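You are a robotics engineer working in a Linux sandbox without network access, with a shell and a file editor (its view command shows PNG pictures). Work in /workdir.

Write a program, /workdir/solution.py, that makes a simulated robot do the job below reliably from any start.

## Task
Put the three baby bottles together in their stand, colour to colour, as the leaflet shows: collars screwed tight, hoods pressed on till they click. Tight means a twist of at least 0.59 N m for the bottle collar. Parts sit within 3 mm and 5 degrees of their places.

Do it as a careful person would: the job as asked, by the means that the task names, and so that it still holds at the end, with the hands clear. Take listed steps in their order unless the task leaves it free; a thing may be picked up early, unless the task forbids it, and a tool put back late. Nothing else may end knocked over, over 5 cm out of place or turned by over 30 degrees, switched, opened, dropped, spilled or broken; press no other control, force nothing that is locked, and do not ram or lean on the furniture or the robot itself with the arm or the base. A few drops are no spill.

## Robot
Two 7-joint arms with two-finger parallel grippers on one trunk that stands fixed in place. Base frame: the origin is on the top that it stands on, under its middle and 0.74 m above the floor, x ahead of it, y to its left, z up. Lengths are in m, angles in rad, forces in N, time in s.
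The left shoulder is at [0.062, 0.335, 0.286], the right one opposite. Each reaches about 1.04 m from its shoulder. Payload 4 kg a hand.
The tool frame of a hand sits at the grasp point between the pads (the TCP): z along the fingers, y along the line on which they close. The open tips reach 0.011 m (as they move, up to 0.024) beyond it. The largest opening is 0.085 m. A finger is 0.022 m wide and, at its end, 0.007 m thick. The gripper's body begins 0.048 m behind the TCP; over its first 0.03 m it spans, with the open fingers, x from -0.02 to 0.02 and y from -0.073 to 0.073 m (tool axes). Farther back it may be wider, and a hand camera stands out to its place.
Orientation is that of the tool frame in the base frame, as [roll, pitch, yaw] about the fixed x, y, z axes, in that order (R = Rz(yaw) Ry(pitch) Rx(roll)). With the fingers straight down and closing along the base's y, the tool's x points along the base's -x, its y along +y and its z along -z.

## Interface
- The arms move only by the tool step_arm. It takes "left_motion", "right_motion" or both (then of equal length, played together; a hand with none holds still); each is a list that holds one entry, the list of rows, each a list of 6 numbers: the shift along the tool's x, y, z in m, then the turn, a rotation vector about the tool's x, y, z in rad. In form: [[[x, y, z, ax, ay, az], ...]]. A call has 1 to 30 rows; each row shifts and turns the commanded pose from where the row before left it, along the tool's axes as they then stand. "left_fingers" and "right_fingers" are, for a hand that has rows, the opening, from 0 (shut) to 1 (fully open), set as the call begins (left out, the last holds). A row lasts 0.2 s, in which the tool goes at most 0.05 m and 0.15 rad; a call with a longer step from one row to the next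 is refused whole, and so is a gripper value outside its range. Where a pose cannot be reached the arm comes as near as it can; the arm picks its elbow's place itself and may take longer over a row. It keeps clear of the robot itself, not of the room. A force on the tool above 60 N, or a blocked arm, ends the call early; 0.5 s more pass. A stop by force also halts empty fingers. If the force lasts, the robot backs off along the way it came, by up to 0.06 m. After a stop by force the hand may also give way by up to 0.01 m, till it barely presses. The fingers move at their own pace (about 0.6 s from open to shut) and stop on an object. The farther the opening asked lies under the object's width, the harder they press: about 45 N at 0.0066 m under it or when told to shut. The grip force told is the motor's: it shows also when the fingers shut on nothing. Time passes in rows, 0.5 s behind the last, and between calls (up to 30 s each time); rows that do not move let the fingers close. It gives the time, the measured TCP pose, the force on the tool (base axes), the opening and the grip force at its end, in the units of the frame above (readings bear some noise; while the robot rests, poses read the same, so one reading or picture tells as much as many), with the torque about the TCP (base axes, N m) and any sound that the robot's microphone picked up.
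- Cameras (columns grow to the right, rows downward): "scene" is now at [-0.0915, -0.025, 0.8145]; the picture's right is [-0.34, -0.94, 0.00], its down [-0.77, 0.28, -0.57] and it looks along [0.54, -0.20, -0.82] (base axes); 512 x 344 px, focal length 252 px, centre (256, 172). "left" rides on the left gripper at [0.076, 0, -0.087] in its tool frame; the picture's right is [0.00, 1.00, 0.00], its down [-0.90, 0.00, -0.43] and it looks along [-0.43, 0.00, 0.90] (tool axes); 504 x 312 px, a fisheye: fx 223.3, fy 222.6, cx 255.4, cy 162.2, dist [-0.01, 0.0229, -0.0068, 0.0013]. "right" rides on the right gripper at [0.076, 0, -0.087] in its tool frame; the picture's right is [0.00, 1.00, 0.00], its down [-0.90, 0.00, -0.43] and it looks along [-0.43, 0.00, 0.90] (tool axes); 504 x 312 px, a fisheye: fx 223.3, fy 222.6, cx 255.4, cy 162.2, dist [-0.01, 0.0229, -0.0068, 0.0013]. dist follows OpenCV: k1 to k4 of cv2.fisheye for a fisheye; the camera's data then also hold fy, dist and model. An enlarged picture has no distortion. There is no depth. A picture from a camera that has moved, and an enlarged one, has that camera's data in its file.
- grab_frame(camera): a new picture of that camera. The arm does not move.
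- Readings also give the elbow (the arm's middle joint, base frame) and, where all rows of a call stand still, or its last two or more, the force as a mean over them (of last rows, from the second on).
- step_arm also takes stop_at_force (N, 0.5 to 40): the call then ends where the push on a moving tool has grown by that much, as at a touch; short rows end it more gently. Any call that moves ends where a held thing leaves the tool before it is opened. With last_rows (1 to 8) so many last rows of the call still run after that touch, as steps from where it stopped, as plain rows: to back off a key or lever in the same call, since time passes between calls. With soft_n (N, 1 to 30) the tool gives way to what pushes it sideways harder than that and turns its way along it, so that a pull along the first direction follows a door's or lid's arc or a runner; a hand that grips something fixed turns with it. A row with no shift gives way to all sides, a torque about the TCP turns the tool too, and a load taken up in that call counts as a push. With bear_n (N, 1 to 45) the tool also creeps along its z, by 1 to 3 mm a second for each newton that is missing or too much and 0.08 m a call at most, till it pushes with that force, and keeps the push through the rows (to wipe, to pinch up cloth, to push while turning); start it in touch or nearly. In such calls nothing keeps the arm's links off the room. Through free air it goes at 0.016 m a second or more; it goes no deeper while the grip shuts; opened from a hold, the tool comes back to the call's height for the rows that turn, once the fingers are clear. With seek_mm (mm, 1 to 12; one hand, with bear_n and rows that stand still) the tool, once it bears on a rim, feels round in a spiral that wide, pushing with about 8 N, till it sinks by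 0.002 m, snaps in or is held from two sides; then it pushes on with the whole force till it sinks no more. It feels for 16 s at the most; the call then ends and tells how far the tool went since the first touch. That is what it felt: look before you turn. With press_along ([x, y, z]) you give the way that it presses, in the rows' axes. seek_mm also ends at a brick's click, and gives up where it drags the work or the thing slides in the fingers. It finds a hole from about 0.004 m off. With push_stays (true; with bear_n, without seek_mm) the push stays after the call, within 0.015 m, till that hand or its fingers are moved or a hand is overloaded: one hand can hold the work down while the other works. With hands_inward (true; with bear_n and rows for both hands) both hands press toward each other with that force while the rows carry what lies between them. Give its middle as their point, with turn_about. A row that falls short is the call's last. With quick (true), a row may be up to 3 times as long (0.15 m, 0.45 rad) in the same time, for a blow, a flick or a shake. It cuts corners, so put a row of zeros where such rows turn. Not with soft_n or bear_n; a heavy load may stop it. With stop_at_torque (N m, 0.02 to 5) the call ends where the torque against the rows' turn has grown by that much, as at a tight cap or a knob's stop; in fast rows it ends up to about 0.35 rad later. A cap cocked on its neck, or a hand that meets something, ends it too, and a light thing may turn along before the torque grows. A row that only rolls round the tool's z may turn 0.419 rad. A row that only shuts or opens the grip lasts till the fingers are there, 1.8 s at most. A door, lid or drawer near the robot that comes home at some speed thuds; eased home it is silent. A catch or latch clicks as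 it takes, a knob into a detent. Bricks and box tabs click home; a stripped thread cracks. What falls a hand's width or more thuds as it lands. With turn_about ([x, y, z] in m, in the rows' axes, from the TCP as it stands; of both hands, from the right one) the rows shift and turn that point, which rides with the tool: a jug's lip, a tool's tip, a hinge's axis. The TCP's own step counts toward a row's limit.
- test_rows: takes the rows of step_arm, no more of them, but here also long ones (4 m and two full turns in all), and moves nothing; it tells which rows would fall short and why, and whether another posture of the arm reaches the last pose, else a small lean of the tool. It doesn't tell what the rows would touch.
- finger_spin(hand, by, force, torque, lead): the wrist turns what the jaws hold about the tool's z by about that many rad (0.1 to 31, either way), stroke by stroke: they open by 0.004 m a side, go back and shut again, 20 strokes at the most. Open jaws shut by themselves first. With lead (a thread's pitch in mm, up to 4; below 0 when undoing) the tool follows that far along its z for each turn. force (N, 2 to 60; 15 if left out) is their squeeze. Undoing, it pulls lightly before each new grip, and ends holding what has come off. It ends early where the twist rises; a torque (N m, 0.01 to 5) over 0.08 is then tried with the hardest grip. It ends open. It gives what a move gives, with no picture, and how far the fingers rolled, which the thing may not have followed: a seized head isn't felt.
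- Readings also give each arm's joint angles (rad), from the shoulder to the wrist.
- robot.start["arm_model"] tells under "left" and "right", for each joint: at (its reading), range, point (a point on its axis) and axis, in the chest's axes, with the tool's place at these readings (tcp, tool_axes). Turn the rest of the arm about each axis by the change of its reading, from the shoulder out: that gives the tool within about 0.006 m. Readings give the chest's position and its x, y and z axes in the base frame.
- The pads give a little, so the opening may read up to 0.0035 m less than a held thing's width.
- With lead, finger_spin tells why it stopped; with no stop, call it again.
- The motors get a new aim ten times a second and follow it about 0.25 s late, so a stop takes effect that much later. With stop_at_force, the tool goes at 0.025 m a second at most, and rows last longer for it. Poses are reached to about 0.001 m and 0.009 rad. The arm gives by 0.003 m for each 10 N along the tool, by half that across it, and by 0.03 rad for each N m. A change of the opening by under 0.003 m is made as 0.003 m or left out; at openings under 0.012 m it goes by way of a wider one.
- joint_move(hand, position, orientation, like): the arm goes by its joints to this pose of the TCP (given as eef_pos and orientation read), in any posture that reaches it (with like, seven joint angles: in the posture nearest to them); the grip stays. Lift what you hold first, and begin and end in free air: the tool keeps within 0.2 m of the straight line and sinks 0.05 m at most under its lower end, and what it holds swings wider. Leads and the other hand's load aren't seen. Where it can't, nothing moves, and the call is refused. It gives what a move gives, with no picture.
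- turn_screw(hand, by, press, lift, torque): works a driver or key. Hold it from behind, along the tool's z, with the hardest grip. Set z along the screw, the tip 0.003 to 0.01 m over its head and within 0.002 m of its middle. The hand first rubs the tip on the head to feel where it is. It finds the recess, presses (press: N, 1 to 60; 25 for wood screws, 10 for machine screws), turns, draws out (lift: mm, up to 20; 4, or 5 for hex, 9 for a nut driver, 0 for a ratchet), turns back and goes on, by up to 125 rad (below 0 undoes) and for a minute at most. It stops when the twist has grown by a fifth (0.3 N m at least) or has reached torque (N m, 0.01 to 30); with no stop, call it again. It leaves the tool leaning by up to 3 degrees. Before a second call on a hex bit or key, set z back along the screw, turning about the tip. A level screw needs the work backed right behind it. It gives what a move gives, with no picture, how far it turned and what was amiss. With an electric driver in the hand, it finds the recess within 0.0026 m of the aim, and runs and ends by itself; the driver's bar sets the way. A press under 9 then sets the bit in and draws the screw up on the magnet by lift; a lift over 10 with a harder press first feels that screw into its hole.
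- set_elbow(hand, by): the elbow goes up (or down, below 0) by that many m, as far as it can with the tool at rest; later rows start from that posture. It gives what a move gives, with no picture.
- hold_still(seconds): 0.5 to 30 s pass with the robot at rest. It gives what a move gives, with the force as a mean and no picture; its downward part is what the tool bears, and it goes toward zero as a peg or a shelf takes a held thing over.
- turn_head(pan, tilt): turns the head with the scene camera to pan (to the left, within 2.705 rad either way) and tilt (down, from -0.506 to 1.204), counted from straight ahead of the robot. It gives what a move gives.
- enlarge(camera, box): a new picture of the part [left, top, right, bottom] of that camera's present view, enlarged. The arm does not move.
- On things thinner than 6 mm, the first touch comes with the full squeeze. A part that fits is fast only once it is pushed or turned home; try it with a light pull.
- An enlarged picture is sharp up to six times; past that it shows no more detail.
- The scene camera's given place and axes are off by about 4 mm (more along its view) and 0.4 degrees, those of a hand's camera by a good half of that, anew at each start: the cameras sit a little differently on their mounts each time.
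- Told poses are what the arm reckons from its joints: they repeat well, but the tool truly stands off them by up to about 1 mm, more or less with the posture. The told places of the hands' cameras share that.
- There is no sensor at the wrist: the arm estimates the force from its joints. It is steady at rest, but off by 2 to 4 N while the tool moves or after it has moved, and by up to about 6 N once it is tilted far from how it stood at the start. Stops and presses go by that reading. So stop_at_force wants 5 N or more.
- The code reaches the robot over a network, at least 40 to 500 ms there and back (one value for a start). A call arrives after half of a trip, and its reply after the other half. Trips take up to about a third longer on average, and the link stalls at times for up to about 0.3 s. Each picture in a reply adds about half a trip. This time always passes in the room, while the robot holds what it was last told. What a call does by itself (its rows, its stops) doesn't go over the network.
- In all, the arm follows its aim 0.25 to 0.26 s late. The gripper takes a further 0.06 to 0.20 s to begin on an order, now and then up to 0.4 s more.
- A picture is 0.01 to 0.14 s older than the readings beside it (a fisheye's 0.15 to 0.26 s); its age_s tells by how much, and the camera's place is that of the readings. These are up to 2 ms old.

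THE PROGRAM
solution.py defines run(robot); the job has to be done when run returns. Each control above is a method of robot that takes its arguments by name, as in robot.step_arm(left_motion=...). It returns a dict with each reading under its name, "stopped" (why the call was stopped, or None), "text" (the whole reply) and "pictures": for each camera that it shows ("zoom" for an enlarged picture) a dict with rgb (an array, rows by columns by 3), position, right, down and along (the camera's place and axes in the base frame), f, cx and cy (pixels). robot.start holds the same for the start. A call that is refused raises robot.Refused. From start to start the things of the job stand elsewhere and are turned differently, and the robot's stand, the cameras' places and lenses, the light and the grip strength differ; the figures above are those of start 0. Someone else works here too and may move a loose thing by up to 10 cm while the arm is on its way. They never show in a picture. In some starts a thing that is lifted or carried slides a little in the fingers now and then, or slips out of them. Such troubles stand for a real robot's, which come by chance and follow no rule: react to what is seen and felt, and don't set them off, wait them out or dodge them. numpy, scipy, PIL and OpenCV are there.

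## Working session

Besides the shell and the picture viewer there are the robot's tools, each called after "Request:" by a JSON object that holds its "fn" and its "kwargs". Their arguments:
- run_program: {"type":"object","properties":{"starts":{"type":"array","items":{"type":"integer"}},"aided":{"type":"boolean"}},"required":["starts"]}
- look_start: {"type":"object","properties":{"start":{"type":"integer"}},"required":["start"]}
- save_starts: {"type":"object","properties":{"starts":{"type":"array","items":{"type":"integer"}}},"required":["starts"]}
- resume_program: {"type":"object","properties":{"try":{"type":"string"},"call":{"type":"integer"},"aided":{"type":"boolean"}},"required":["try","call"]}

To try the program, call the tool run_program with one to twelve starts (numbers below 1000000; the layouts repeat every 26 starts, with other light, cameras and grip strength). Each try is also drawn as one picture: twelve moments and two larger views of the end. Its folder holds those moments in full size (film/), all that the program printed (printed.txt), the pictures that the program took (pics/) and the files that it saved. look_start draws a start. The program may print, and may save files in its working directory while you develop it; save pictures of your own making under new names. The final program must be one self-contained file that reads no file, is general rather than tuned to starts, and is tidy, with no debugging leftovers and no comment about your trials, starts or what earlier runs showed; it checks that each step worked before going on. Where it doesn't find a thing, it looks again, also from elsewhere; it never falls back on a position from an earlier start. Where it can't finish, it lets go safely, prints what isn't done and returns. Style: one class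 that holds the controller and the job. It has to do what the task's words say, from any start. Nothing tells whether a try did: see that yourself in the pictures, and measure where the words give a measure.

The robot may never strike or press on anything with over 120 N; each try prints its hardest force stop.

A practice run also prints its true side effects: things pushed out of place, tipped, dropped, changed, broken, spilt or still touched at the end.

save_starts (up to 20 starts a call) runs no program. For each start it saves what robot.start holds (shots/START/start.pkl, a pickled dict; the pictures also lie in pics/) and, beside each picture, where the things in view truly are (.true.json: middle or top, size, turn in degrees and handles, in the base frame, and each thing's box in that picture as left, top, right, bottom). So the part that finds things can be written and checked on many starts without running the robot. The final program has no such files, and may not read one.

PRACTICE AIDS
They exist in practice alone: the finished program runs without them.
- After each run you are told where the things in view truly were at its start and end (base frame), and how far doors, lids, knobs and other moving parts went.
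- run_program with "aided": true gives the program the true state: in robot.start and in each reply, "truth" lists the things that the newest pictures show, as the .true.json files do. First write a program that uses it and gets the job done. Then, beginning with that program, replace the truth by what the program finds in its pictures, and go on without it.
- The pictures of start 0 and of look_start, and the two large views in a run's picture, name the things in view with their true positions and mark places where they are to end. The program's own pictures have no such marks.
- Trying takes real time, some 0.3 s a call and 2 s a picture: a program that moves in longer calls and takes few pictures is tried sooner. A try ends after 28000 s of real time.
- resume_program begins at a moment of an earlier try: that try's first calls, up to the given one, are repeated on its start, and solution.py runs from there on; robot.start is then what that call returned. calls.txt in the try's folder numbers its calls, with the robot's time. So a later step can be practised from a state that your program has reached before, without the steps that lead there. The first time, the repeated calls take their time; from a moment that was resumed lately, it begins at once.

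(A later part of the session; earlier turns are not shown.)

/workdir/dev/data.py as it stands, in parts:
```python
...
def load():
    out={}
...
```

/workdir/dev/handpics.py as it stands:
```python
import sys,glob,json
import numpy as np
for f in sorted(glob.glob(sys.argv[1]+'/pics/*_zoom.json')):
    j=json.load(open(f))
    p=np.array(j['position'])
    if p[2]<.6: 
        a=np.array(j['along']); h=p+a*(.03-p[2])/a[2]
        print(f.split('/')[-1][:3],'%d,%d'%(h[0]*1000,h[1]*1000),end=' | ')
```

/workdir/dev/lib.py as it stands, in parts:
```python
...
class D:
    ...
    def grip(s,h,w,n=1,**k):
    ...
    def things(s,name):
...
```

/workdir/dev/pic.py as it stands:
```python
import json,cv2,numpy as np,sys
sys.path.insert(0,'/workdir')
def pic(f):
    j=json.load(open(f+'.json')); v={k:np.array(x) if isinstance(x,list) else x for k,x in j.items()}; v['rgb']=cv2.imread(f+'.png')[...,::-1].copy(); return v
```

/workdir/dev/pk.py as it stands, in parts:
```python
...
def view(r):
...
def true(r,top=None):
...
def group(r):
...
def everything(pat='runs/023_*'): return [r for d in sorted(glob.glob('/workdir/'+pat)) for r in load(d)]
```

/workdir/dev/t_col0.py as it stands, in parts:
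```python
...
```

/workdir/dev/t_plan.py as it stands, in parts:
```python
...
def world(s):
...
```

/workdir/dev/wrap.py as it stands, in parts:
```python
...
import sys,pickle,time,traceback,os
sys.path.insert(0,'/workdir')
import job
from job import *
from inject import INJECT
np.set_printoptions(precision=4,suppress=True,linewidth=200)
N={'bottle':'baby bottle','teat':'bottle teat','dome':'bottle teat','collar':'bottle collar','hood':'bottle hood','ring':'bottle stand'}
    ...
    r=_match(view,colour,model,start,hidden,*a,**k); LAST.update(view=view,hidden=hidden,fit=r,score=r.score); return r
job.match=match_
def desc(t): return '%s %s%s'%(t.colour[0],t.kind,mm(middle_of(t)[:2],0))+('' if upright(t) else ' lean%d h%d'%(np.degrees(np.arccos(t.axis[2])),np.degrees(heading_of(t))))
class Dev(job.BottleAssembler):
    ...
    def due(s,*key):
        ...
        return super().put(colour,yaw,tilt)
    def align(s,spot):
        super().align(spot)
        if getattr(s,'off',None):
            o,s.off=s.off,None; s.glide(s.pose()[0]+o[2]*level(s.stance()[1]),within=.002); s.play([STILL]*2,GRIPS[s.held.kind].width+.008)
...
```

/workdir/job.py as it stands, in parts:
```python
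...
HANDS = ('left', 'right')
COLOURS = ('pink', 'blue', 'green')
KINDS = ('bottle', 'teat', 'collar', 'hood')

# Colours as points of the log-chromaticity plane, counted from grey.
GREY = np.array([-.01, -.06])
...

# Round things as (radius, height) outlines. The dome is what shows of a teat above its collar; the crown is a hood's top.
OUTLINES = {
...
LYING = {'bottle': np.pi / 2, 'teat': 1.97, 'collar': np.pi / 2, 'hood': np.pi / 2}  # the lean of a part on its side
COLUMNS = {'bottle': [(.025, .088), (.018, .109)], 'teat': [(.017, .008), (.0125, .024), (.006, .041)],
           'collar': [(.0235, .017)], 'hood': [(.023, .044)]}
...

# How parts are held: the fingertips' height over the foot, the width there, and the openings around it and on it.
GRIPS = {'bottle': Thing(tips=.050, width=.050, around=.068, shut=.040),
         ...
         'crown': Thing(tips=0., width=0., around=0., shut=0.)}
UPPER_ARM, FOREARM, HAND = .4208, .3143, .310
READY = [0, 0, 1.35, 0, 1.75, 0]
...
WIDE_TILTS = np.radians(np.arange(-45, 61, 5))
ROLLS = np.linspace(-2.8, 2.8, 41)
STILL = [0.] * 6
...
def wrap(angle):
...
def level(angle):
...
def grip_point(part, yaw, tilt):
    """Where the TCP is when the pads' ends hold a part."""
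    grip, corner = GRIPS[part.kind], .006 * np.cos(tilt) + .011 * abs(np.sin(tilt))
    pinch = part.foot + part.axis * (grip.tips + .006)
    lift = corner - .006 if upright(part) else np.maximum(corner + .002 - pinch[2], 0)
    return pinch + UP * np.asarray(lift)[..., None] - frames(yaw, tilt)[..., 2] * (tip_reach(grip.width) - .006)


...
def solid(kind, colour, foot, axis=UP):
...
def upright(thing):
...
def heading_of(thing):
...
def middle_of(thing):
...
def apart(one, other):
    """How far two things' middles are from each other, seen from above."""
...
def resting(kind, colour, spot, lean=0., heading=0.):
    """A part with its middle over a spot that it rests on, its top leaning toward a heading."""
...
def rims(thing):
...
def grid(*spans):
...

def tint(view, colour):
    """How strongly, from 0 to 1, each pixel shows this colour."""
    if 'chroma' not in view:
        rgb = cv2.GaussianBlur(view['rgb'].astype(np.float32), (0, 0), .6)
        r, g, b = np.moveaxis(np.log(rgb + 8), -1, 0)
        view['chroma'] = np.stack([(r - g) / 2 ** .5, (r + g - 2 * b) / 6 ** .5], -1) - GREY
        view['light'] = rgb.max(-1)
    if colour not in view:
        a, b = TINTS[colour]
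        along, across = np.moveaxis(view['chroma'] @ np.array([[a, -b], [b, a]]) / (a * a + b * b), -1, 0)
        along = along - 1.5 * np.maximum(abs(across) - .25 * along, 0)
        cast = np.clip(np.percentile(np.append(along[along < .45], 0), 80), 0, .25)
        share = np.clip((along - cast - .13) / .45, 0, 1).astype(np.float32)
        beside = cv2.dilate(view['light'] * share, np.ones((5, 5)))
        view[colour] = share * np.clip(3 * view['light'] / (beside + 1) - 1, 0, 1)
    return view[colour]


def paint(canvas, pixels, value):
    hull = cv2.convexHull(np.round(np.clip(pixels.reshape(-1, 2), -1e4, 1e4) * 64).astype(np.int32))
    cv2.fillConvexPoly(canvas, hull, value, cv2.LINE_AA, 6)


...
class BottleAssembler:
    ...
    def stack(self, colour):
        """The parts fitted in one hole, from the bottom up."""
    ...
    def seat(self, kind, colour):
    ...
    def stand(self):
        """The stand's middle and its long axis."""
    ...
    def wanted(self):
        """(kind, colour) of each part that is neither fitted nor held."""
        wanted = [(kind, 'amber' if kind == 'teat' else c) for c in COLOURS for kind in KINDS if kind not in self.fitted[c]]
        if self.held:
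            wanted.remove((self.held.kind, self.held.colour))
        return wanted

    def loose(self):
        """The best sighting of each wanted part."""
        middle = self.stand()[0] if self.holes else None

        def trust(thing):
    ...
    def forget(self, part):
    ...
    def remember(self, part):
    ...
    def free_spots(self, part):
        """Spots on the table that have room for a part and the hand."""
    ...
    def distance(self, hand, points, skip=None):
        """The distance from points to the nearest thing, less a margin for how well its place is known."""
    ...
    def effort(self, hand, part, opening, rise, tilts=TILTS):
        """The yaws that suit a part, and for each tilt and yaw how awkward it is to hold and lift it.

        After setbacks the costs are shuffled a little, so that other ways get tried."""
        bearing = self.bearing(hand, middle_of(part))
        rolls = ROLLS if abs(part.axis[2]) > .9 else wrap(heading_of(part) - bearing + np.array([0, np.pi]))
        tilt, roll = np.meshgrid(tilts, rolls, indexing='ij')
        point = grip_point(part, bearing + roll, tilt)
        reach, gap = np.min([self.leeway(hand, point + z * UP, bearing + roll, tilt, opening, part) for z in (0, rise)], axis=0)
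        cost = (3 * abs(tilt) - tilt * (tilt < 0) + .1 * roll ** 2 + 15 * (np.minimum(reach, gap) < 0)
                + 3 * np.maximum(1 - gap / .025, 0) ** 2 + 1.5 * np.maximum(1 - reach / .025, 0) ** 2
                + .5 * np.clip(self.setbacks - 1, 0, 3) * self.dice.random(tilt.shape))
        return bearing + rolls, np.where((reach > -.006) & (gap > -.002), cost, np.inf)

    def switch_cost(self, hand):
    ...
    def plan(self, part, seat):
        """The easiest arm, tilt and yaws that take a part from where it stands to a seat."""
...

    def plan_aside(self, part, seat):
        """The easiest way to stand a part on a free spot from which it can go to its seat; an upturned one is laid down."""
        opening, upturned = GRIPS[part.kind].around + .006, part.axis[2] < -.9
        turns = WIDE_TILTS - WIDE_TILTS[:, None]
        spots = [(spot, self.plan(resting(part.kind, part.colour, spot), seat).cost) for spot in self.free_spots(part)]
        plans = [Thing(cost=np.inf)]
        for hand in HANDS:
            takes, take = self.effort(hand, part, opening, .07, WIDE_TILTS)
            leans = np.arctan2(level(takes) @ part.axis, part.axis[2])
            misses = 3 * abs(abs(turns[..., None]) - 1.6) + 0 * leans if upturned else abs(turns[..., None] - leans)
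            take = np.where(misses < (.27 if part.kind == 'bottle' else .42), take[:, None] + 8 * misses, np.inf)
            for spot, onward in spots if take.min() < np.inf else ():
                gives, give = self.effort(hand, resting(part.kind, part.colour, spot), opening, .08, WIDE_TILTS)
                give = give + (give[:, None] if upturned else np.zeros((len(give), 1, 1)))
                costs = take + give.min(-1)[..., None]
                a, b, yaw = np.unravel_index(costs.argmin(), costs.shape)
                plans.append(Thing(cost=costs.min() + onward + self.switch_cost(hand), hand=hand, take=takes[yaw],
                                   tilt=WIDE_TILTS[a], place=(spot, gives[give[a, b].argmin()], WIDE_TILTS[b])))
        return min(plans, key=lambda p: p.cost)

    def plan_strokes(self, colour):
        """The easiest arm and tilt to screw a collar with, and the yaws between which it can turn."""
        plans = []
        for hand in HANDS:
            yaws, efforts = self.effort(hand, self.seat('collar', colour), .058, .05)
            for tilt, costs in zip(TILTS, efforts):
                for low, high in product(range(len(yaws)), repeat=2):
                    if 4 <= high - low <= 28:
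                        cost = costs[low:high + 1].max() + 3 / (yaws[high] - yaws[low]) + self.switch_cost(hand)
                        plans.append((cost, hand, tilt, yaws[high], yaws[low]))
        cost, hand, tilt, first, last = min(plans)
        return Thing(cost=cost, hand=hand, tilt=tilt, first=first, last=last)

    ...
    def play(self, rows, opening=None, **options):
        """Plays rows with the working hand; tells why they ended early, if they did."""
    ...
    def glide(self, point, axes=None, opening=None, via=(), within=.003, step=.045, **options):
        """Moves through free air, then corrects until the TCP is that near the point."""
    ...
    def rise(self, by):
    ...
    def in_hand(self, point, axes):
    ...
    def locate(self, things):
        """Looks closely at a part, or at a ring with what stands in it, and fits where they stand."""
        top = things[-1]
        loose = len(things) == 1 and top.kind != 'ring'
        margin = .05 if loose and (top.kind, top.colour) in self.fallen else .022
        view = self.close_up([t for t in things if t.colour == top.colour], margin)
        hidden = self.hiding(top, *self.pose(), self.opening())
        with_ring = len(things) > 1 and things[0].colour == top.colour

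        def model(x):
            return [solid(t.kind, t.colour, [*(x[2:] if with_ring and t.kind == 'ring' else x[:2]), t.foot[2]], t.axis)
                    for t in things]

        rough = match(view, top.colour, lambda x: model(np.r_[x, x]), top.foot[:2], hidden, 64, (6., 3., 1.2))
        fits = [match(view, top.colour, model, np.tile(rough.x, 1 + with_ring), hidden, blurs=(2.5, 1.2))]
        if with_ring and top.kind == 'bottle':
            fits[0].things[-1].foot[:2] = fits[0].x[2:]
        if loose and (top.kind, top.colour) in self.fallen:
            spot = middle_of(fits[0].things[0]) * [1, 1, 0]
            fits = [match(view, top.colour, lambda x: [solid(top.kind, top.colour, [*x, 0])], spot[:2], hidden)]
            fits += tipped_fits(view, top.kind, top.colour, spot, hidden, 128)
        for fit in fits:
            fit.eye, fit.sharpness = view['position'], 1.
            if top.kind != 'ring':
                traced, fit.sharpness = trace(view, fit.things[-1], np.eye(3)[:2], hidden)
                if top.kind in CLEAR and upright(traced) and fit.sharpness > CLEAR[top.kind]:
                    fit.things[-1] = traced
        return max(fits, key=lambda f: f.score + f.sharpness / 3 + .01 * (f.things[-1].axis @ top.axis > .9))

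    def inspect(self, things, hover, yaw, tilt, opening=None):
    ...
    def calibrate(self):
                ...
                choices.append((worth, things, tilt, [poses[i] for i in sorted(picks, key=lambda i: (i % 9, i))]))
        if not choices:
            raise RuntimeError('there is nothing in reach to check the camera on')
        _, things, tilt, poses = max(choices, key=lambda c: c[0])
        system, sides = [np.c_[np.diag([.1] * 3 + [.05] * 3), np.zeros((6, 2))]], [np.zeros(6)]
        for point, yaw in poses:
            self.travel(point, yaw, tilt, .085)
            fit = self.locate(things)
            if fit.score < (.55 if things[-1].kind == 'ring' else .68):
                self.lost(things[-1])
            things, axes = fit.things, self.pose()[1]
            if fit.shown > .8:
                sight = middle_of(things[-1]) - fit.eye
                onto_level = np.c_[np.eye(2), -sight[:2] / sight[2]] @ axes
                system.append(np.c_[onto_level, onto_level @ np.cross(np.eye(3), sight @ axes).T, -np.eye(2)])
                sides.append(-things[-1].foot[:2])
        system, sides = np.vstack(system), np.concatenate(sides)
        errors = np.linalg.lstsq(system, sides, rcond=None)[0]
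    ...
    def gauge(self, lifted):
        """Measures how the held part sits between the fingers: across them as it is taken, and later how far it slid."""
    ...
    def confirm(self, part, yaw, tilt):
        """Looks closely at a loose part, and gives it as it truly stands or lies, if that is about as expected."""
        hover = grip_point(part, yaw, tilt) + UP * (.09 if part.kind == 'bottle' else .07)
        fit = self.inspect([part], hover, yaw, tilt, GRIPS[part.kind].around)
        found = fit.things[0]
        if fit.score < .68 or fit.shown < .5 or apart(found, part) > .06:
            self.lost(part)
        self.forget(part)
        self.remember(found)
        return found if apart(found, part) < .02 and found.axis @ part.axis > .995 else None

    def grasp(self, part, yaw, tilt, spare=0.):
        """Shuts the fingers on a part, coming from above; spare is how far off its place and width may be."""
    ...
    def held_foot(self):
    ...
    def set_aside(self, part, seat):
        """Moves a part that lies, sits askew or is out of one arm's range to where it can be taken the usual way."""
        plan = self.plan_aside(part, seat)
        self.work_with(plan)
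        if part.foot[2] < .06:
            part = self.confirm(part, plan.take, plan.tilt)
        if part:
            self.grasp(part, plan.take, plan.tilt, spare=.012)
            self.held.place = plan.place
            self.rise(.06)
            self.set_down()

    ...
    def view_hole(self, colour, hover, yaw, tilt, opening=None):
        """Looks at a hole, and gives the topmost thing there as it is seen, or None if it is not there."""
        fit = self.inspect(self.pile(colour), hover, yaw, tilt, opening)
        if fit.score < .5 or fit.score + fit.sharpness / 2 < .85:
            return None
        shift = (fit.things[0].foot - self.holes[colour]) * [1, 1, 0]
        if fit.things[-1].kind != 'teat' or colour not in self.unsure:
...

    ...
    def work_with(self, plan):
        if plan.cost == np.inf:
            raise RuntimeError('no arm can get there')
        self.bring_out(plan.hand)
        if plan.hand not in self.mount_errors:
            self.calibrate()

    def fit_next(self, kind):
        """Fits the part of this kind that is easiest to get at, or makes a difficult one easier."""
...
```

View /workdir/pics/a.png

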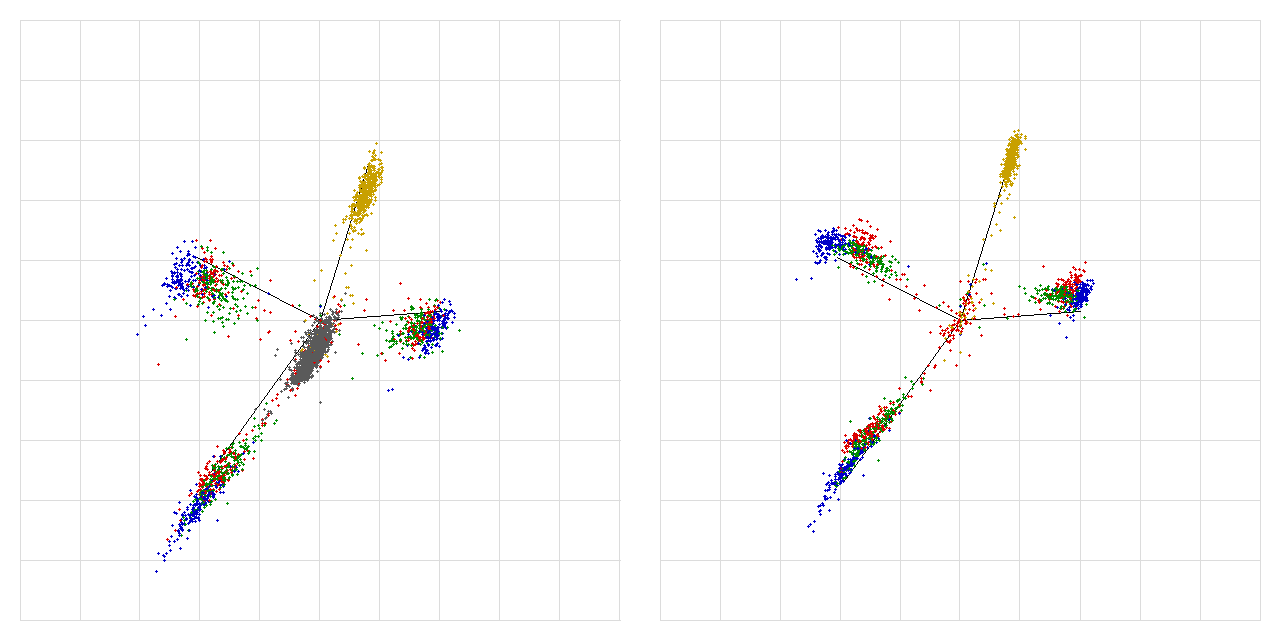

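```bash
cd /workdir; python - <<'E'
import re
s=open('job.py').read()
a=s.index("# Colours as points"); b=s.index("# Round things")
s=s[:a]+'''# Colours as (magenta against green, warm against cold), counted from grey. The light mostly changes the warmth.
GREY = np.array([.04, -.11])
TINTS = {'pink': (.30, .25), 'blue': (-.08, -.62), 'green': (-.44, .02), 'amber': (-.12, .56)}

'''+s[b:]
a=s.index("def tint(view"); b=s.index("def paint(")
s=s[:a]+'''def tint(view, colour):
    """How strongly, from 0 to 1, each pixel shows this colour."""
    if 'chroma' not in view:
        rgb = cv2.GaussianBlur(view['rgb'].astype(np.float32), (0, 0), .6)
        r, g, b = np.moveaxis(np.log(rgb + 8), -1, 0)
        chroma = np.stack([(r + b - 2 * g) / 6 ** .5, (r - b) / 2 ** .5], -1) - GREY
        greyish = chroma[(abs(chroma - [0, -.06]) < [.08, .24]).all(-1) & (rgb.max(-1) > 30)]
        view['chroma'] = chroma - np.median(np.vstack([greyish, np.zeros((2000, 2))]), axis=0)
        view['light'] = rgb.max(-1)
    if colour not in view:
        stretch = [1, .35 if colour in ('pink', 'green') else 1]
        a, b = np.multiply(TINTS[colour], stretch)
        along, across = np.moveaxis(view['chroma'] * stretch @ np.array([[a, -b], [b, a]]) / (a * a + b * b), -1, 0)
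        along = along - 1.5 * np.maximum(abs(across) - .25 * along, 0)
        cast = np.clip(np.percentile(np.append(along[along < .45], 0), 80), 0, .25)
        share = np.clip((along - cast - .13) / .45, 0, 1).astype(np.float32)
        beside = cv2.dilate(view['light'] * share, np.ones((5, 5)))
        view[colour] = share * np.clip(3 * view['light'] / (beside + 1) - 1, 0, 1)
    return view[colour]


'''+s[b:]
open('job.py','w').write(s)
E
python dev/t_col0.py
cat > dev/t_reg.py <<'E'
"""replays recorded close-ups through locate/gauge: python t_reg.py module gain pattern"""
import sys,importlib,collections
sys.path.insert(0,'/workdir/dev')
from pk import *
J=importlib.import_module(sys.argv[1]); gain=float(sys.argv[2]); 
class S(J.BottleAssembler):
    def __init__(s,r):
        s.r=r; s.fallen=set(); s.v=view(r); s.v['rgb']=np.clip(s.v['rgb']*np.exp([-gain,0,gain])*np.exp(-abs(gain)/2),0,255).astype(np.uint8)
    def close_up(s,*a): return s.v
    def hiding(s,*a,**k): return s.r['hidden']
    def pose(s): return s.r['pose']
    def opening(s): return s.r.get('opening',.05)
G=collections.defaultdict(list); rng=np.random.default_rng(0)
R=[r for p in sys.argv[3:] or ['runs/023_*','runs/025_start[46]*'] for r in everything(p)]
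for r in R:
    t=true(r); top=r['things'][-1]
    if not r['cal'] or (t is None and top.kind!='ring'): continue
    s=S(r)
    if r['tag']=='loc':
        d=np.r_[rng.normal(0,.003,2),0]; f=s.locate([J.solid(x.kind,x.colour,x.foot+d,x.axis) for x in r['things']])
        e=np.linalg.norm(f.things[-1].foot[:2]-(top.foot if t is None else t)[:2]); G[group(r)].append((e*1000,f.score,f.sharpness,r['run'],r['i'],top.colour))
    elif r.get('was') is not None:
        p,a=r['pose']; w=r['was']; s.held=J.solid(w.kind,w.colour,(w.foot-p)@a,w.axis@a); s.gauge(r['tag']=='slid'); n=s.in_hand(p,a)
        G[group(r)].append((np.linalg.norm((n.foot-t)[:2])*1000,abs(n.foot[2]-t[2])*1000,0,r['run'],r['i'],top.colour))
for g,L in sorted(G.items()):
    A=np.array([l[:3] for l in L]); loc=g[1] in('pile','table')
    print('%-7s%-6s n%3d err %.2f %.2f %.2f '%(*g,len(L),*np.percentile(A[:,0],[50,90,100])),('score %.2f %.2f %.2f  both %.2f'%(*np.percentile(A[:,1],[50,10,0]),(A[:,1]+A[:,2]/2).min()) if loc else 'dz %.2f %.2f %.2f'%tuple(np.percentile(A[:,1],[50,90,100]))),L[A[:,0].argmax()][3:],L[A[:,1].argmin()][3:] if loc else '')
E
export OMP_NUM_THREADS=1 OPENBLAS_NUM_THREADS=1; (time python dev/t_reg.py job_v3 0) > /tmp/o1 2>&1 & python dev/t_reg.py job 0 > /tmp/o2 2>&1; wait; cat /tmp/o1 /tmp/o2
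```

```text
runs/026_start106/pics/024_zoom [ 0.27819585 -0.08260636] 0.8949553047883808 0.8658701171875
runs/026_start106/pics/080_zoom [0.48159525 0.43167387] 0.9420329595584224 0.7397747802734375
runs/026_start108/pics/067_zoom [ 0.78158444 -0.07216188] 0.721135289667514 0.6554007568359375
runs/026_start108/pics/150_zoom [ 0.78158922 -0.072419  ] 0.7041829677936449 0.6730516967773438
bottle pile   n 54 err 0.80 1.40 1.92  score 0.85 0.76 0.71  both 1.06 ('55', 15, 'blue') ('66', 28, 'blue')
bottle slid   n 21 err 1.47 2.45 2.61  dz 0.40 0.81 1.66 ('76', 19, 'green') 
bottle table  n 27 err 0.78 1.47 2.55  score 0.90 0.81 0.80  both 1.15 ('62', 16, 'pink') ('72', 11, 'blue')
bottle took   n 21 err 0.84 1.57 1.95  dz 0.00 0.00 0.00 ('62', 12, 'green') 
collar pile   n103 err 0.72 1.47 2.09  score 0.88 0.84 0.78  both 1.15 ('62', 40, 'green') ('76', 47, 'blue')
collar slid   n 27 err 0.68 1.36 1.87  dz 0.32 0.67 4.29 ('62', 46, 'blue') 
collar table  n 29 err 0.72 1.25 1.55  score 0.89 0.84 0.80  both 1.24 ('62', 43, 'blue') ('59', 56, 'blue')
collar took   n 27 err 0.71 1.18 1.59  dz 0.00 0.00 0.00 ('62', 44, 'blue') 
hood   pile   n 37 err 2.68 3.70 4.17  score 0.83 0.75 0.74  both 1.05 ('72', 72, 'pink') ('53', 72, 'green')
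hood   slid   n 28 err 1.47 2.48 2.73  dz 0.50 1.35 3.76 ('66', 77, 'green') 
hood   table  n 29 err 0.64 1.27 1.87  score 0.93 0.81 0.74  both 1.00 ('62', 57, 'green') ('55', 69, 'pink')
hood   took   n 28 err 1.28 1.95 5.40  dz 0.00 0.01 0.01 ('68', 67, 'green') 
ring   pile   n 27 err 0.05 0.12 0.13  score 0.93 0.90 0.88  both 1.38 ('76', 13, 'pink') ('76', 8, 'blue')
teat   pile   n 54 err 0.59 1.54 1.92  score 0.97 0.96 0.94  both 1.26 ('62', 52, 'amber') ('55', 59, 'amber')
teat   slid   n 27 err 0.84 1.66 3.26  dz 0.26 0.91 2.07 ('47', 34, 'amber') 
teat   table  n 27 err 0.69 1.27 1.99  score 0.98 0.97 0.94  both 1.28 ('62', 31, 'amber') ('76', 37, 'amber')
teat   took   n 27 err 0.84 1.46 3.20  dz 0.00 0.00 0.00 ('47', 32, 'amber') 

real	0m51.585s
user	0m48.265s
sys	0m2.897s
bottle pile   n 54 err 0.75 1.42 2.21  score 0.88 0.76 0.71  both 1.06 ('62', 33, 'pink') ('66', 28, 'blue')
bottle slid   n 21 err 1.47 2.45 2.61  dz 0.40 0.81 1.66 ('76', 19, 'green') 
bottle table  n 27 err 0.79 1.50 2.56  score 0.94 0.80 0.76  both 1.11 ('62', 16, 'pink') ('72', 11, 'blue')
bottle took   n 21 err 0.84 1.57 1.95  dz 0.00 0.00 0.00 ('62', 12, 'green') 
collar pile   n103 err 0.76 1.48 2.08  score 0.88 0.85 0.79  both 1.15 ('62', 40, 'green') ('76', 47, 'blue')
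collar slid   n 27 err 0.68 1.36 1.87  dz 0.31 0.69 4.16 ('62', 46, 'blue') 
collar table  n 29 err 0.71 1.24 1.56  score 0.88 0.84 0.80  both 1.23 ('62', 43, 'blue') ('59', 56, 'blue')
collar took   n 27 err 0.69 1.17 1.59  dz 0.00 0.00 0.00 ('62', 44, 'blue') 
hood   pile   n 37 err 2.42 3.65 4.15  score 0.85 0.77 0.75  both 1.07 ('72', 72, 'pink') ('53', 67, 'blue')
hood   slid   n 28 err 1.54 2.33 2.70  dz 0.46 1.27 3.79 ('55', 72, 'pink') 
hood   table  n 29 err 0.58 1.18 1.86  score 0.96 0.84 0.75  both 1.07 ('62', 57, 'green') ('47', 70, 'blue')
hood   took   n 28 err 1.28 1.95 5.40  dz 0.00 0.01 0.01 ('68', 67, 'green') 
ring   pile   n 27 err 0.06 0.12 0.14  score 0.93 0.91 0.89  both 1.39 ('76', 8, 'blue') ('76', 8, 'blue')
teat   pile   n 54 err 0.58 1.54 1.92  score 0.97 0.96 0.95  both 1.27 ('62', 52, 'amber') ('55', 51, 'amber')
teat   slid   n 27 err 0.84 1.63 3.26  dz 0.29 0.91 2.30 ('47', 34, 'amber') 
teat   table  n 27 err 0.68 1.27 1.99  score 0.99 0.97 0.96  both 1.28 ('62', 31, 'amber') ('47', 31, 'amber')
teat   took   n 27 err 0.81 1.36 3.27  dz 0.00 0.00 0.00 ('47', 32, 'amber') 
```

```bash
cd /workdir; export OMP_NUM_THREADS=1 OPENBLAS_NUM_THREADS=1; python dev/t_reg.py job 0.16 > /tmp/o1 2>&1 & python dev/t_reg.py job -0.12 > /tmp/o2 2>&1; wait; cat /tmp/o1 /tmp/o2 | grep -v "took\|bottle slid"
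```

```text
bottle pile   n 54 err 0.80 1.44 1.89  score 0.88 0.75 0.71  both 1.06 ('55', 15, 'blue') ('66', 28, 'blue')
bottle table  n 27 err 0.78 1.49 2.57  score 0.94 0.80 0.70  both 1.06 ('62', 16, 'pink') ('72', 11, 'blue')
collar pile   n103 err 0.77 1.48 2.08  score 0.88 0.85 0.80  both 1.15 ('62', 40, 'green') ('76', 47, 'blue')
collar slid   n 27 err 0.68 1.36 1.87  dz 0.30 0.68 4.17 ('62', 46, 'blue') 
collar table  n 29 err 0.71 1.22 1.57  score 0.90 0.86 0.83  both 1.26 ('62', 43, 'blue') ('59', 56, 'blue')
hood   pile   n 37 err 2.41 3.69 4.07  score 0.85 0.77 0.75  both 1.08 ('72', 72, 'pink') ('53', 67, 'blue')
hood   slid   n 28 err 1.33 2.33 2.71  dz 0.46 1.22 3.79 ('55', 72, 'pink') 
hood   table  n 29 err 0.62 1.23 1.87  score 0.96 0.84 0.75  both 1.07 ('62', 57, 'green') ('47', 70, 'blue')
ring   pile   n 27 err 0.06 0.12 0.15  score 0.93 0.91 0.90  both 1.40 ('76', 8, 'blue') ('55', 24, 'green')
teat   pile   n 54 err 0.58 1.54 1.92  score 0.97 0.96 0.95  both 1.27 ('62', 52, 'amber') ('55', 51, 'amber')
teat   slid   n 27 err 0.84 1.62 3.25  dz 0.28 0.90 2.24 ('47', 34, 'amber') 
teat   table  n 27 err 0.69 1.25 1.98  score 0.99 0.97 0.96  both 1.28 ('62', 31, 'amber') ('47', 31, 'amber')
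bottle pile   n 54 err 0.76 1.40 2.22  score 0.87 0.71 0.68  both 1.00 ('62', 33, 'pink') ('66', 10, 'blue')
bottle table  n 27 err 0.76 1.58 2.56  score 0.94 0.82 0.80  both 1.16 ('62', 16, 'pink') ('55', 11, 'blue')
collar pile   n103 err 0.76 1.48 2.08  score 0.88 0.81 0.53  both 0.90 ('62', 40, 'green') ('66', 41, 'blue')
collar slid   n 27 err 0.67 1.36 1.86  dz 0.31 0.68 4.16 ('62', 46, 'blue') 
collar table  n 29 err 0.61 1.24 1.51  score 0.88 0.81 0.78  both 1.21 ('62', 43, 'blue') ('59', 56, 'blue')
hood   pile   n 37 err 1.89 3.73 4.15  score 0.85 0.76 0.74  both 1.05 ('72', 72, 'pink') ('66', 73, 'blue')
hood   slid   n 28 err 1.42 2.39 2.70  dz 0.44 1.33 3.79 ('55', 72, 'pink') 
hood   table  n 29 err 0.58 1.25 1.95  score 0.96 0.83 0.75  both 1.07 ('62', 57, 'green') ('47', 70, 'blue')
ring   pile   n 27 err 0.04 0.12 0.12  score 0.93 0.89 0.85  both 1.35 ('76', 18, 'green') ('66', 8, 'blue')
teat   pile   n 54 err 0.59 1.54 1.92  score 0.98 0.96 0.94  both 1.27 ('62', 52, 'amber') ('55', 51, 'amber')
teat   slid   n 27 err 0.86 1.65 3.26  dz 0.27 0.92 2.24 ('47', 34, 'amber') 
teat   table  n 27 err 0.69 1.28 2.05  score 0.98 0.87 0.78  both 1.17 ('62', 31, 'amber') ('66', 26, 'amber')
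```

View /workdir/runs/026_start104/film.png

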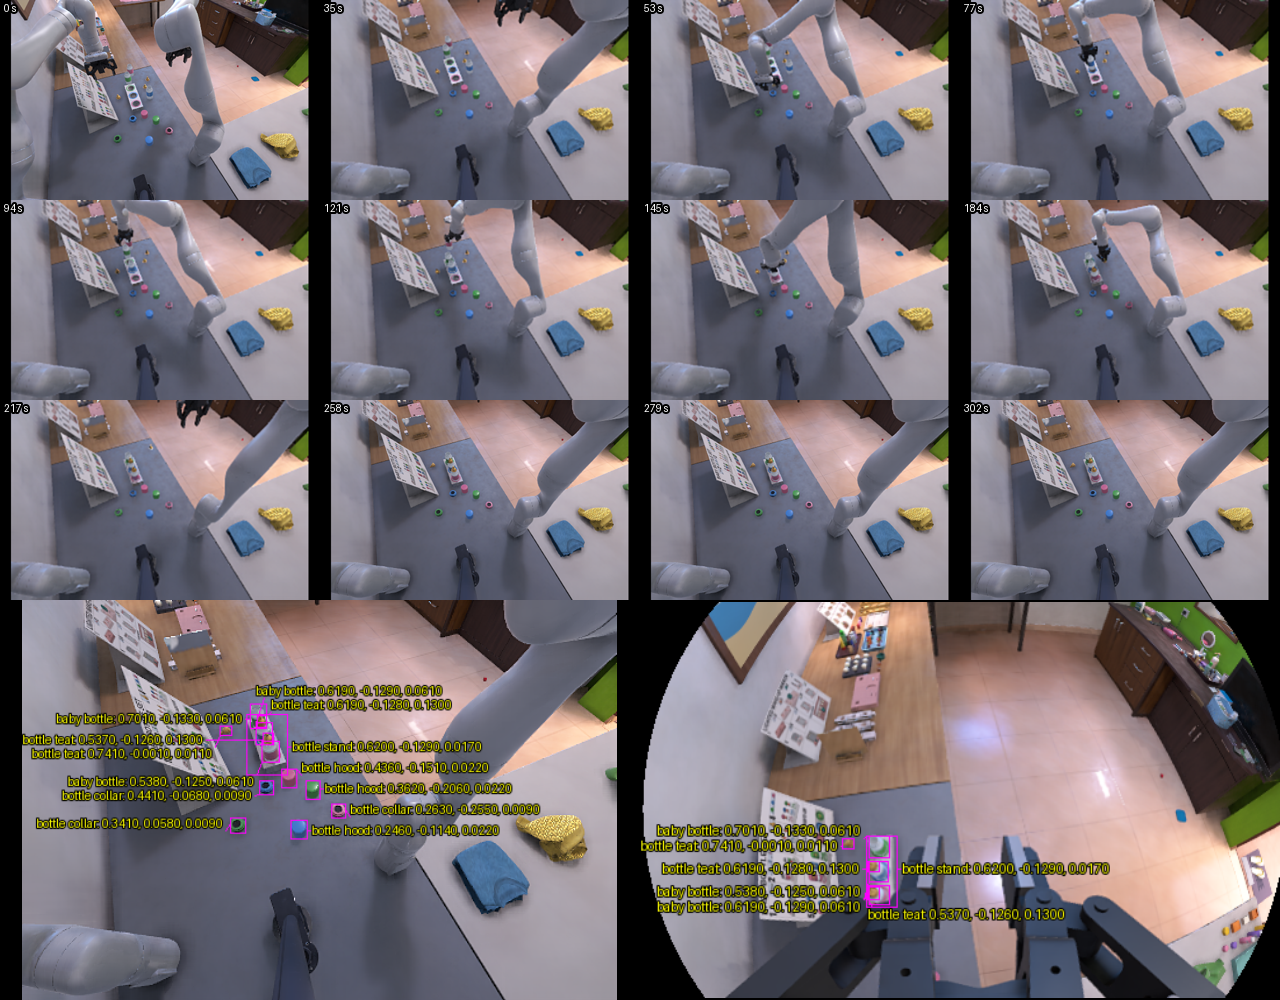

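```bash
cd /workdir; python dev/handpics.py runs/026_start104 | cut -c1-900; echo; sed -n '128,165p' runs/026_start104/calls.txt | tr '\n' ';'; cat dev/t_plan.py | head -30
```

```text
023 444,-75 | 026 446,-2 | 028 456,-55 | 031 395,-99 | 034 434,-58 | 036 504,-84 | 039 581,-242 | 050 541,-154 | 063 615,-132 | 065 831,-130 | 073 630,-156 | 084 601,-103 | 087 817,-197 | 094 488,-120 | 104 492,-60 | 106 671,-17 | 112 694,-8 | 116 478,-89 | 117 478,-89 | 125 486,-148 | 127 696,-243 | 133 717,-235 | 136 560,-88 | 137 560,-88 | 145 566,-149 | 147 776,-288 | 173 831,-343 | 178 836,-349 | 181 681,-77 | 182 681,-77 | 

128 210.1 s step_arm;129 211.4 s step_arm;130 213.4 s step_arm;131 217.0 s step_arm;132 221.7 s joint_move;133 222.8 s turn_head;134 223.0 s grab_frame;135 223.2 s enlarge;136 223.5 s enlarge;137 223.7 s enlarge;138 224.0 s enlarge;139 224.2 s enlarge;140 224.4 s enlarge;141 224.7 s enlarge;142 224.9 s enlarge;143 225.2 s enlarge;144 229.7 s joint_move;145 233.8 s step_arm;146 234.0 s enlarge;147 235.4 s step_arm;148 238.0 s step_arm;149 240.0 s step_arm;150 240.2 s enlarge;151 241.8 s step_arm;152 244.9 s step_arm;153 245.0 s enlarge;154 245.4 s enlarge;155 247.1 s step_arm;156 248.1 s step_arm;157 249.4 s step_arm;158 252.9 s step_arm;159 256.2 s joint_move;160 257.4 s turn_head;161 257.5 s grab_frame;162 257.8 s enlarge;163 258.0 s enlarge;164 258.2 s enlarge;165 258.5 s enlarge;import sys,time,pickle,json,glob; sys.path[:0]=['/workdir','/workdir/dev']
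from job import *
from data import load
np.set_printoptions(precision=3,suppress=True)
D=load()
N={'baby bottle':'bottle','bottle teat':'teat','bottle collar':'collar','bottle hood':'hood'}
def world(s):
    st=pickle.load(open(f'/workdir/shots/{s}/start.pkl','rb')); T={}
    for f in glob.glob(f'/workdir/shots/{s}/pics/*.true.json'):
        j=json.load(open(f))
        for t in (j['things'] if isinstance(j,dict) else j): T.setdefault((t['name'],round(t['centre'][0],3),round(t['centre'][1],3)),t)
    for t in D.get(s+26,{}).get('truth',[]): T.setdefault((t['name'],round(t['centre'][0],3),round(t['centre'][1],3)),t)
    A=BottleAssembler(Thing(start=st)); n={}
    for t in T.values():
        if t['name'] in N and all(np.linalg.norm(q.foot[:2]-t['centre'][:2])>.01 for q in A.seen):
            k=N[t['name']]; n[k]=n.get(k,-1)+1; p=solid(k,COLOURS[n[k]],[*t['centre'][:2],0]); p.score=.9; A.seen.append(p)
        y=np.radians(t['yaw']) if 'yaw' in t else 0
        if t['name']=='bottle stand': A.holes={c:np.array([*t['centre'][:2],.034])+(i-1)*.081*level(y) for i,c in enumerate(COLOURS)}
        if t['name']=='bottle leaflet': A.leaflet=np.array([*(np.array(t['centre'])-.0965*level(y+np.pi/2))[:2],y])
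    if s==5: A.leaflet=np.array([.135,.65,1.48])
    if s==7: A.leaflet=np.array([-.02,.39,1.61])
    return A
if __name__=='__main__':
  for s in range(26):
    A=world(s); A.mount_errors={h:0 for h in HANDS}; out=[]; t0=time.time()
    for kind in KINDS:
        o=''
        for p in [p for p in A.loose() if p.kind==kind]:
            P=[A.plan(p,np.array([*A.holes[c][:2],SEATS[kind]])) for c in COLOURS]
            w=max(P,key=lambda p:p.cost)
```

```bash
cd /workdir; python - <<'E'
s=open('job.py').read()
a=s.index("# How parts are held"); b=s.index("UPPER_ARM, FOREARM")
s=s[:a]+'''# How parts are held: the fingertips' height over the foot, the width there, the openings around it and on it,
# and how far from its foot a fallen part is pinched.
GRIPS = {'bottle': Thing(tips=.050, width=.050, around=.068, shut=.040, fallen=.056),
         'teat': Thing(tips=.0115, width=.024, around=.042, shut=.014, fallen=.009),
         'collar': Thing(tips=.0017, width=.047, around=.062, shut=.030, fallen=.008),
         'hood': Thing(tips=.016, width=.044, around=.062, shut=.040, fallen=.022),
         'crown': Thing(tips=0., width=0., around=0., shut=0.)}
'''+s[b:]
s=s.replace("""    pinch = part.foot + part.axis * (grip.tips + .006)
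""","""    pinch = part.foot + part.axis * (grip.tips + .006 if upright(part) else grip.fallen)
""")
s=s.replace("""        rolls = ROLLS if abs(part.axis[2]) > .9 else wrap(heading_of(part) - bearing + np.array([0, np.pi]))
        tilt, roll = np.meshgrid(tilts, rolls, indexing='ij')
""","""        rolls, skews = ROLLS, 0
        if abs(part.axis[2]) < .9:
            sides, skews = grid([0, np.pi], [0, -.2, .2, -.4, .4]).T
            rolls = wrap(heading_of(part) - bearing + sides + skews)
        tilt, roll = np.meshgrid(tilts, rolls, indexing='ij')
""")
s=s.replace("""+ .1 * roll ** 2 + 15 * (np.minimum(reach, gap) < 0)""","""+ .1 * roll ** 2 + 60 * skews ** 2 + 15 * (np.minimum(reach, gap) < 0)""")
a=s.index("    def plan_aside("); b=s.index("    def plan_strokes(")
s=s[:a]+'''    def plan_aside(self, part, seat):
        """The easiest way to stand a part on a free spot, or else to lay it there so that a second move can."""
        opening, turns = GRIPS[part.kind].around + .004, WIDE_TILTS - WIDE_TILTS[:, None]

        def turning(lean):
            """For each tilt to take a part with and to put it down with: the cost of what remains of a lean."""
            miss = abs(wrap(np.subtract.outer(turns, lean)))
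            return np.where(miss < (.27 if part.kind == 'bottle' else .5), 8 * miss, np.inf)

        stood = [resting(part.kind, part.colour, spot) for spot in self.free_spots(part)]
        onward = [self.plan(p, seat).cost for p in stood]
        plans = [Thing(cost=np.inf)]
        for hand in HANDS:
            takes, take = self.effort(hand, part, opening, .07, WIDE_TILTS)
            leans = np.arctan2(level(takes) @ part.axis, part.axis[2])
            for there, last in zip(stood, onward) if take.min() < np.inf else ():
                gives, give = self.effort(hand, there, opening, .08, WIDE_TILTS)
                for lean in [0] if upright(part) else [0, LYING[part.kind], -LYING[part.kind]]:
                    second = 4 + (give + (turning(lean) + give.min(1)).min(1)[:, None]).min(0) if lean else 0
                    costs = take[:, None] + turning(leans - lean) + (give + second).min(1)[:, None]
                    a, b, yaw = np.unravel_index(costs.argmin(), costs.shape)
                    plans.append(Thing(cost=costs.min() + last + self.switch_cost(hand), hand=hand, take=takes[yaw], tilt=WIDE_TILTS[a],
                                       place=(there.foot, gives[(give + second)[b].argmin()], WIDE_TILTS[b])))
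        return min(plans, key=lambda p: p.cost)

'''+s[b:]
open('job.py','w').write(s)
E
cat > dev/t_aside.py <<'E'
from t_plan import *
rng=np.random.default_rng(int(sys.argv[1])); out=[]
for n in range(int(sys.argv[2])):
    s=rng.integers(26); A=world(s); A.mount_errors={h:0 for h in HANDS}; A.setbacks=1
    if len(A.loose())<12 or A.leaflet is None: continue
    A.places=[p.foot for p in A.loose()]+[A.stand()[0]*[1,1,0]]
    kind=KINDS[n%4]; ki=KINDS.index(kind); k=rng.integers(3)
    for i,c in enumerate(COLOURS): A.fitted[c]=list(KINDS[:ki+(i<k)])
    col=COLOURS[k]; p=[p for p in A.loose() if p.kind==kind and p.colour in(col,'amber')][0]; A.forget(p); A.held=Thing(kind=kind,colour=p.colour)
    for _ in range(100):
        spot=A.holes[col]*[1,1,0]+np.r_[rng.normal(0,.09,2),0]; lean=np.pi if kind=='collar' or kind=='hood' and rng.random()<.5 else LYING[kind]
        q=resting(kind,p.colour,spot,lean,rng.uniform(-3.14,3.14))
        if A.distance('left',rims(q).reshape(-1,3)).min()>-.002 and A.distance('right',rims(q).reshape(-1,3)).min()>-.002: break
    room=A.distance('left',middle_of(q)); A.held=None; A.remember(q); t0=time.time(); P=A.plan_aside(q,A.seat(kind,col))
    best=min(A.effort(h,q,GRIPS[kind].around+.004,.07,WIDE_TILTS)[1].min() for h in HANDS)
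    print(s,kind,'lean%d room %d take %.0f cost %.0f'%(np.degrees(lean),room*1000,best,P.cost),'' if P.cost==np.inf else '%d>%d'%(np.degrees(P.tilt),np.degrees(P.place[2])),'%.0fs'%(time.time()-t0),end=' | ',flush=True)
E
cd dev; export OMP_NUM_THREADS=1 OPENBLAS_NUM_THREADS=1; python t_aside.py 1 32 > /tmp/o1 2>&1 & python t_aside.py 2 32 > /tmp/o2 2>&1; wait; cat /tmp/o1 /tmp/o2 | tr '|' '\n' | sort -k2,2 -k5,5n | paste - - | column -t -s$'\t'
```

```text
bash: column: command not found
```

```bash
cat /tmp/o1 /tmp/o2 | tr '|' '\n' | sed 's/^ *//' | sort -k2,2 -k5,5n | paste - - 
```

```text
14 bottle lean90 room -3 take 0 cost 7 -35>55 2s 	21 bottle lean90 room 0 take 2 cost 9 -29>59 2s 
12 bottle lean90 room 20 take 2 cost 10 -29>59 2s 	16 bottle lean90 room 37 take 14 cost 19 -29>59 2s 
12 bottle lean90 room 39 take 4 cost 13 -20>59 2s 	2 bottle lean90 room 40 take 6 cost 10 59>-29 2s 
3 bottle lean90 room 41 take 3 cost 8 -35>55 3s 	5 bottle lean90 room 45 take 3 cost 13 0>0 2s 
21 bottle lean90 room 48 take 0 cost 7 -29>59 2s 	12 bottle lean90 room 51 take 1 cost 9 -29>59 3s 
18 bottle lean90 room 57 take 0 cost 11 0>0 2s 	11 bottle lean90 room 60 take 1 cost 12 10>10 2s 
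12 bottle lean90 room 61 take 0 cost 11 0>0 2s 	25 bottle lean90 room 61 take 0 cost 8 -20>59 2s 
15 bottle lean90 room 77 take 0 cost 7 -29>59 2s 	10 bottle lean90 room 81 take 3 cost 18 45>45 2s 
23 collar lean180 room 21 take inf cost inf  1s 	9 collar lean180 room 30 take 2 cost 21 -25>50 2s 
12 collar lean180 room 33 take 2 cost 22 -10>55 3s 	21 collar lean180 room 33 take 1 cost 21 -25>50 3s 
0 collar lean180 room 34 take 1 cost 17 55>-35 2s 	21 collar lean180 room 36 take 1 cost 20 -25>50 3s 
6 collar lean180 room 43 take 1 cost 22 -35>40 2s 	19 collar lean180 room 44 take 0 cost 18 -35>50 2s 
21 collar lean180 room 45 take 1 cost 20 -25>50 2s 	15 collar lean180 room 50 take 1 cost 17 -35>50 2s 
9 collar lean180 room 51 take 0 cost 19 -40>50 2s 	13 collar lean180 room 61 take 0 cost 19 -35>55 3s 
4 collar lean180 room 65 take 0 cost 17 55>-35 2s 	8 collar lean180 room 66 take 0 cost 18 -35>50 3s 
11 collar lean180 room 83 take 0 cost 17 50>-35 3s 	0 collar lean180 room 153 take 2 cost 18 55>-35 2s 
9 hood lean180 room 23 take 2 cost 18 -20>59 2s 	18 hood lean180 room 26 take 1 cost 16 -35>55 2s 
9 hood lean180 room 26 take 3 cost 21 -10>59 2s 	18 hood lean90 room 27 take 12 cost 23 0>0 3s 
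24 hood lean180 room 27 take 2 cost 19 -20>59 3s 	25 hood lean180 room 27 take 2 cost 18 -29>59 2s 
17 hood lean180 room 31 take 1 cost 19 29>-45 2s 	5 hood lean90 room 34 take 30 cost 35 -35>55 2s 
17 hood lean180 room 35 take 1 cost 17 -29>59 2s 	20 hood lean180 room 38 take 1 cost 16 55>-35 2s 
12 hood lean90 room 39 take 3 cost 13 0>0 2s 	2 hood lean90 room 43 take 1 cost 12 0>0 2s 
9 hood lean180 room 44 take 1 cost 17 -40>50 2s 	12 hood lean90 room 45 take 1 cost 12 -10>59 2s 
12 hood lean90 room 58 take 1 cost 13 10>10 2s 	2 hood lean90 room 145 take 0 cost 8 -10>59 2s 
24 teat lean112 room 21 take 3 cost 20 0>0 2s 	16 teat lean112 room 22 take 29 cost 45 -10>-5 2s 
20 teat lean112 room 24 take inf cost inf  1s 	21 teat lean112 room 25 take 2 cost 16 0>0 2s 
12 teat lean112 room 35 take 2 cost 10 55>-40 2s 	25 teat lean112 room 35 take 6 cost 21 14>14 2s 
6 teat lean112 room 39 take 0 cost 15 5>5 2s 	0 teat lean112 room 41 take 0 cost 14 0>0 2s 
12 teat lean112 room 44 take 1 cost 10 -40>55 2s 	2 teat lean112 room 46 take 0 cost 12 -25>59 2s 
8 teat lean112 room 49 take 1 cost 14 0>0 2s 	19 teat lean112 room 55 take 1 cost 13 -25>59 3s 
20 teat lean112 room 57 take 0 cost 14 0>0 2s 	3 teat lean112 room 57 take 0 cost 13 -25>59 2s 
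11 teat lean112 room 74 take 1 cost 16 0>0 2s 	18 teat lean112 room 119 take 0 cost 10 55>-40 3s 
```

```bash
cd /workdir; python - <<'E'
s=open('job.py').read()
def rep(a,b,n=1):
    global s
    assert s.count(a)==n,(a,s.count(a)); s=s.replace(a,b)
rep("""COLUMNS = {""","""# How far off a part may be let go and still settle: on its foot, and on its side.
SETTLING = {'bottle': (.27, .5), 'teat': (.5, .5), 'collar': (.8, .1), 'hood': (.5, .5)}
COLUMNS = {""")
rep('''        def turning(lean):
            """For each tilt to take a part with and to put it down with: the cost of what remains of a lean."""
            miss = abs(wrap(np.subtract.outer(turns, lean)))
            return np.where(miss < (.27 if part.kind == 'bottle' else .5), 8 * miss, np.inf)
''','''        def turning(lean, goal):
            """For each tilt to take a part with and each to put it down with: the cost of missing the lean aimed at."""
            miss = abs(wrap(np.subtract.outer(turns, lean - goal))) / SETTLING[part.kind][bool(goal)]
            return np.where(miss < 1, 4 * miss, np.inf)
''')
rep("turning(lean) + give.min(1)","turning(lean, 0) + give.min(1)")
rep("turning(leans - lean) +","turning(leans, lean) +")
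rep("""                    fit.things[-1] = traced
        return max(""","""                    fit.things[-1] = traced
            fit.good = fit.score > .5 and fit.score + fit.sharpness / 2 > .85
        return max(""")
rep("""            if fit.score < (.55 if things[-1].kind == 'ring' else .68):
""","""            if not fit.good:
""")
rep("if fit.score < .68 or fit.shown < .5 or","if not fit.good or fit.shown < .5 or")
rep("if fit.score < .5 or fit.score + fit.sharpness / 2 < .85:","if not fit.good:")
rep("found.axis @ part.axis > .995","found.axis @ part.axis > .97")
rep('''        self.work_with(plan)
        if part.foot[2] < .06:
            part = self.confirm(part, plan.take, plan.tilt)
        if part:
            self.grasp(part, plan.take, plan.tilt, spare=.012)
''','''        if plan.cost == np.inf:
            self.phantoms.append(part)
        self.work_with(plan)
        found = self.confirm(part, plan.take, plan.tilt) if part.foot[2] < .06 else part
        if found:
            self.grasp(found, plan.take + np.cross(part.axis, found.axis)[2], plan.tilt, spare=.012)
''')
rep('''        if self.held:
            self.fallen.add((self.held.kind, self.held.colour))
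            self.held = None
''','''        if self.held:
            part, self.held = self.in_hand(*self.pose()), None
            self.fallen.add((part.kind, part.colour))
            for colour, parts in self.fitted.items():
                if part.kind not in parts and part.colour in (colour, 'amber') and apart(part, self.seat(part.kind, colour)) < .035:
                    parts.append(part.kind)
                    self.unsure.add(colour)
''')
open('job.py','w').write(s)

w=open('dev/wrap.py').read()
w=w.replace('''    def align(s,spot):
''','''    def rise(s,by):
        super().rise(by)
    def slip(s):
        s.play([STILL]*3,GRIPS[s.held.kind].width+.006); raise RuntimeError('injected slip')
    def aim_at_hole(s,colour,hover,yaw,tilt,opening=None):
        r=super().aim_at_hole(colour,hover,yaw,tilt,opening)
        i=s.held and s.due('slip',s.held.kind)
        if i:
            s.glide(s.pose()[0]+(r-s.held_foot())*[1,1,0]+i[2]*level(yaw+i[3])); s.slip()
        return r
    def align(s,spot):
''').replace('''    def rise(s,by):
        super().rise(by)
''','')
open('dev/wrap.py','w').write(w)
E
cat > dev/build.py <<'E'
"""self-contained logging build of job.py as solution.py"""
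import re
j=open('/workdir/job.py').read(); w=open('/workdir/dev/wrap.py').read(); i=open('/workdir/dev/inject.py').read()
w=w.replace("sys.path.insert(0,'/workdir')\nimport job\nfrom job import *\nfrom inject import INJECT\n",i).replace('job.match=match_','match=match_').replace('job.','')
open('/workdir/solution.py','w').write(j+'\n\n'+w)
E
cat > dev/inject.py <<'E'
INJECT={
 201:[('slip','teat',.015,0.),('slip','collar',.022,1.),('slip','hood',.025,2.)],
 202:[('slip','bottle',.02,1.),('slip','teat',.008,2.),('slip','hood',.01,0.)],
 203:[('off','hood',.007),('off','collar',.005),('off','teat',.005),('stand','bottle',np.array([.05,.04,0]))],
 204:[('drop','hood',.03),('drop','hood',.08),('drop','collar',.09),('drop','teat',.06)],
}
E
python dev/build.py; python -c "import solution"
```

```text
(no output)
```

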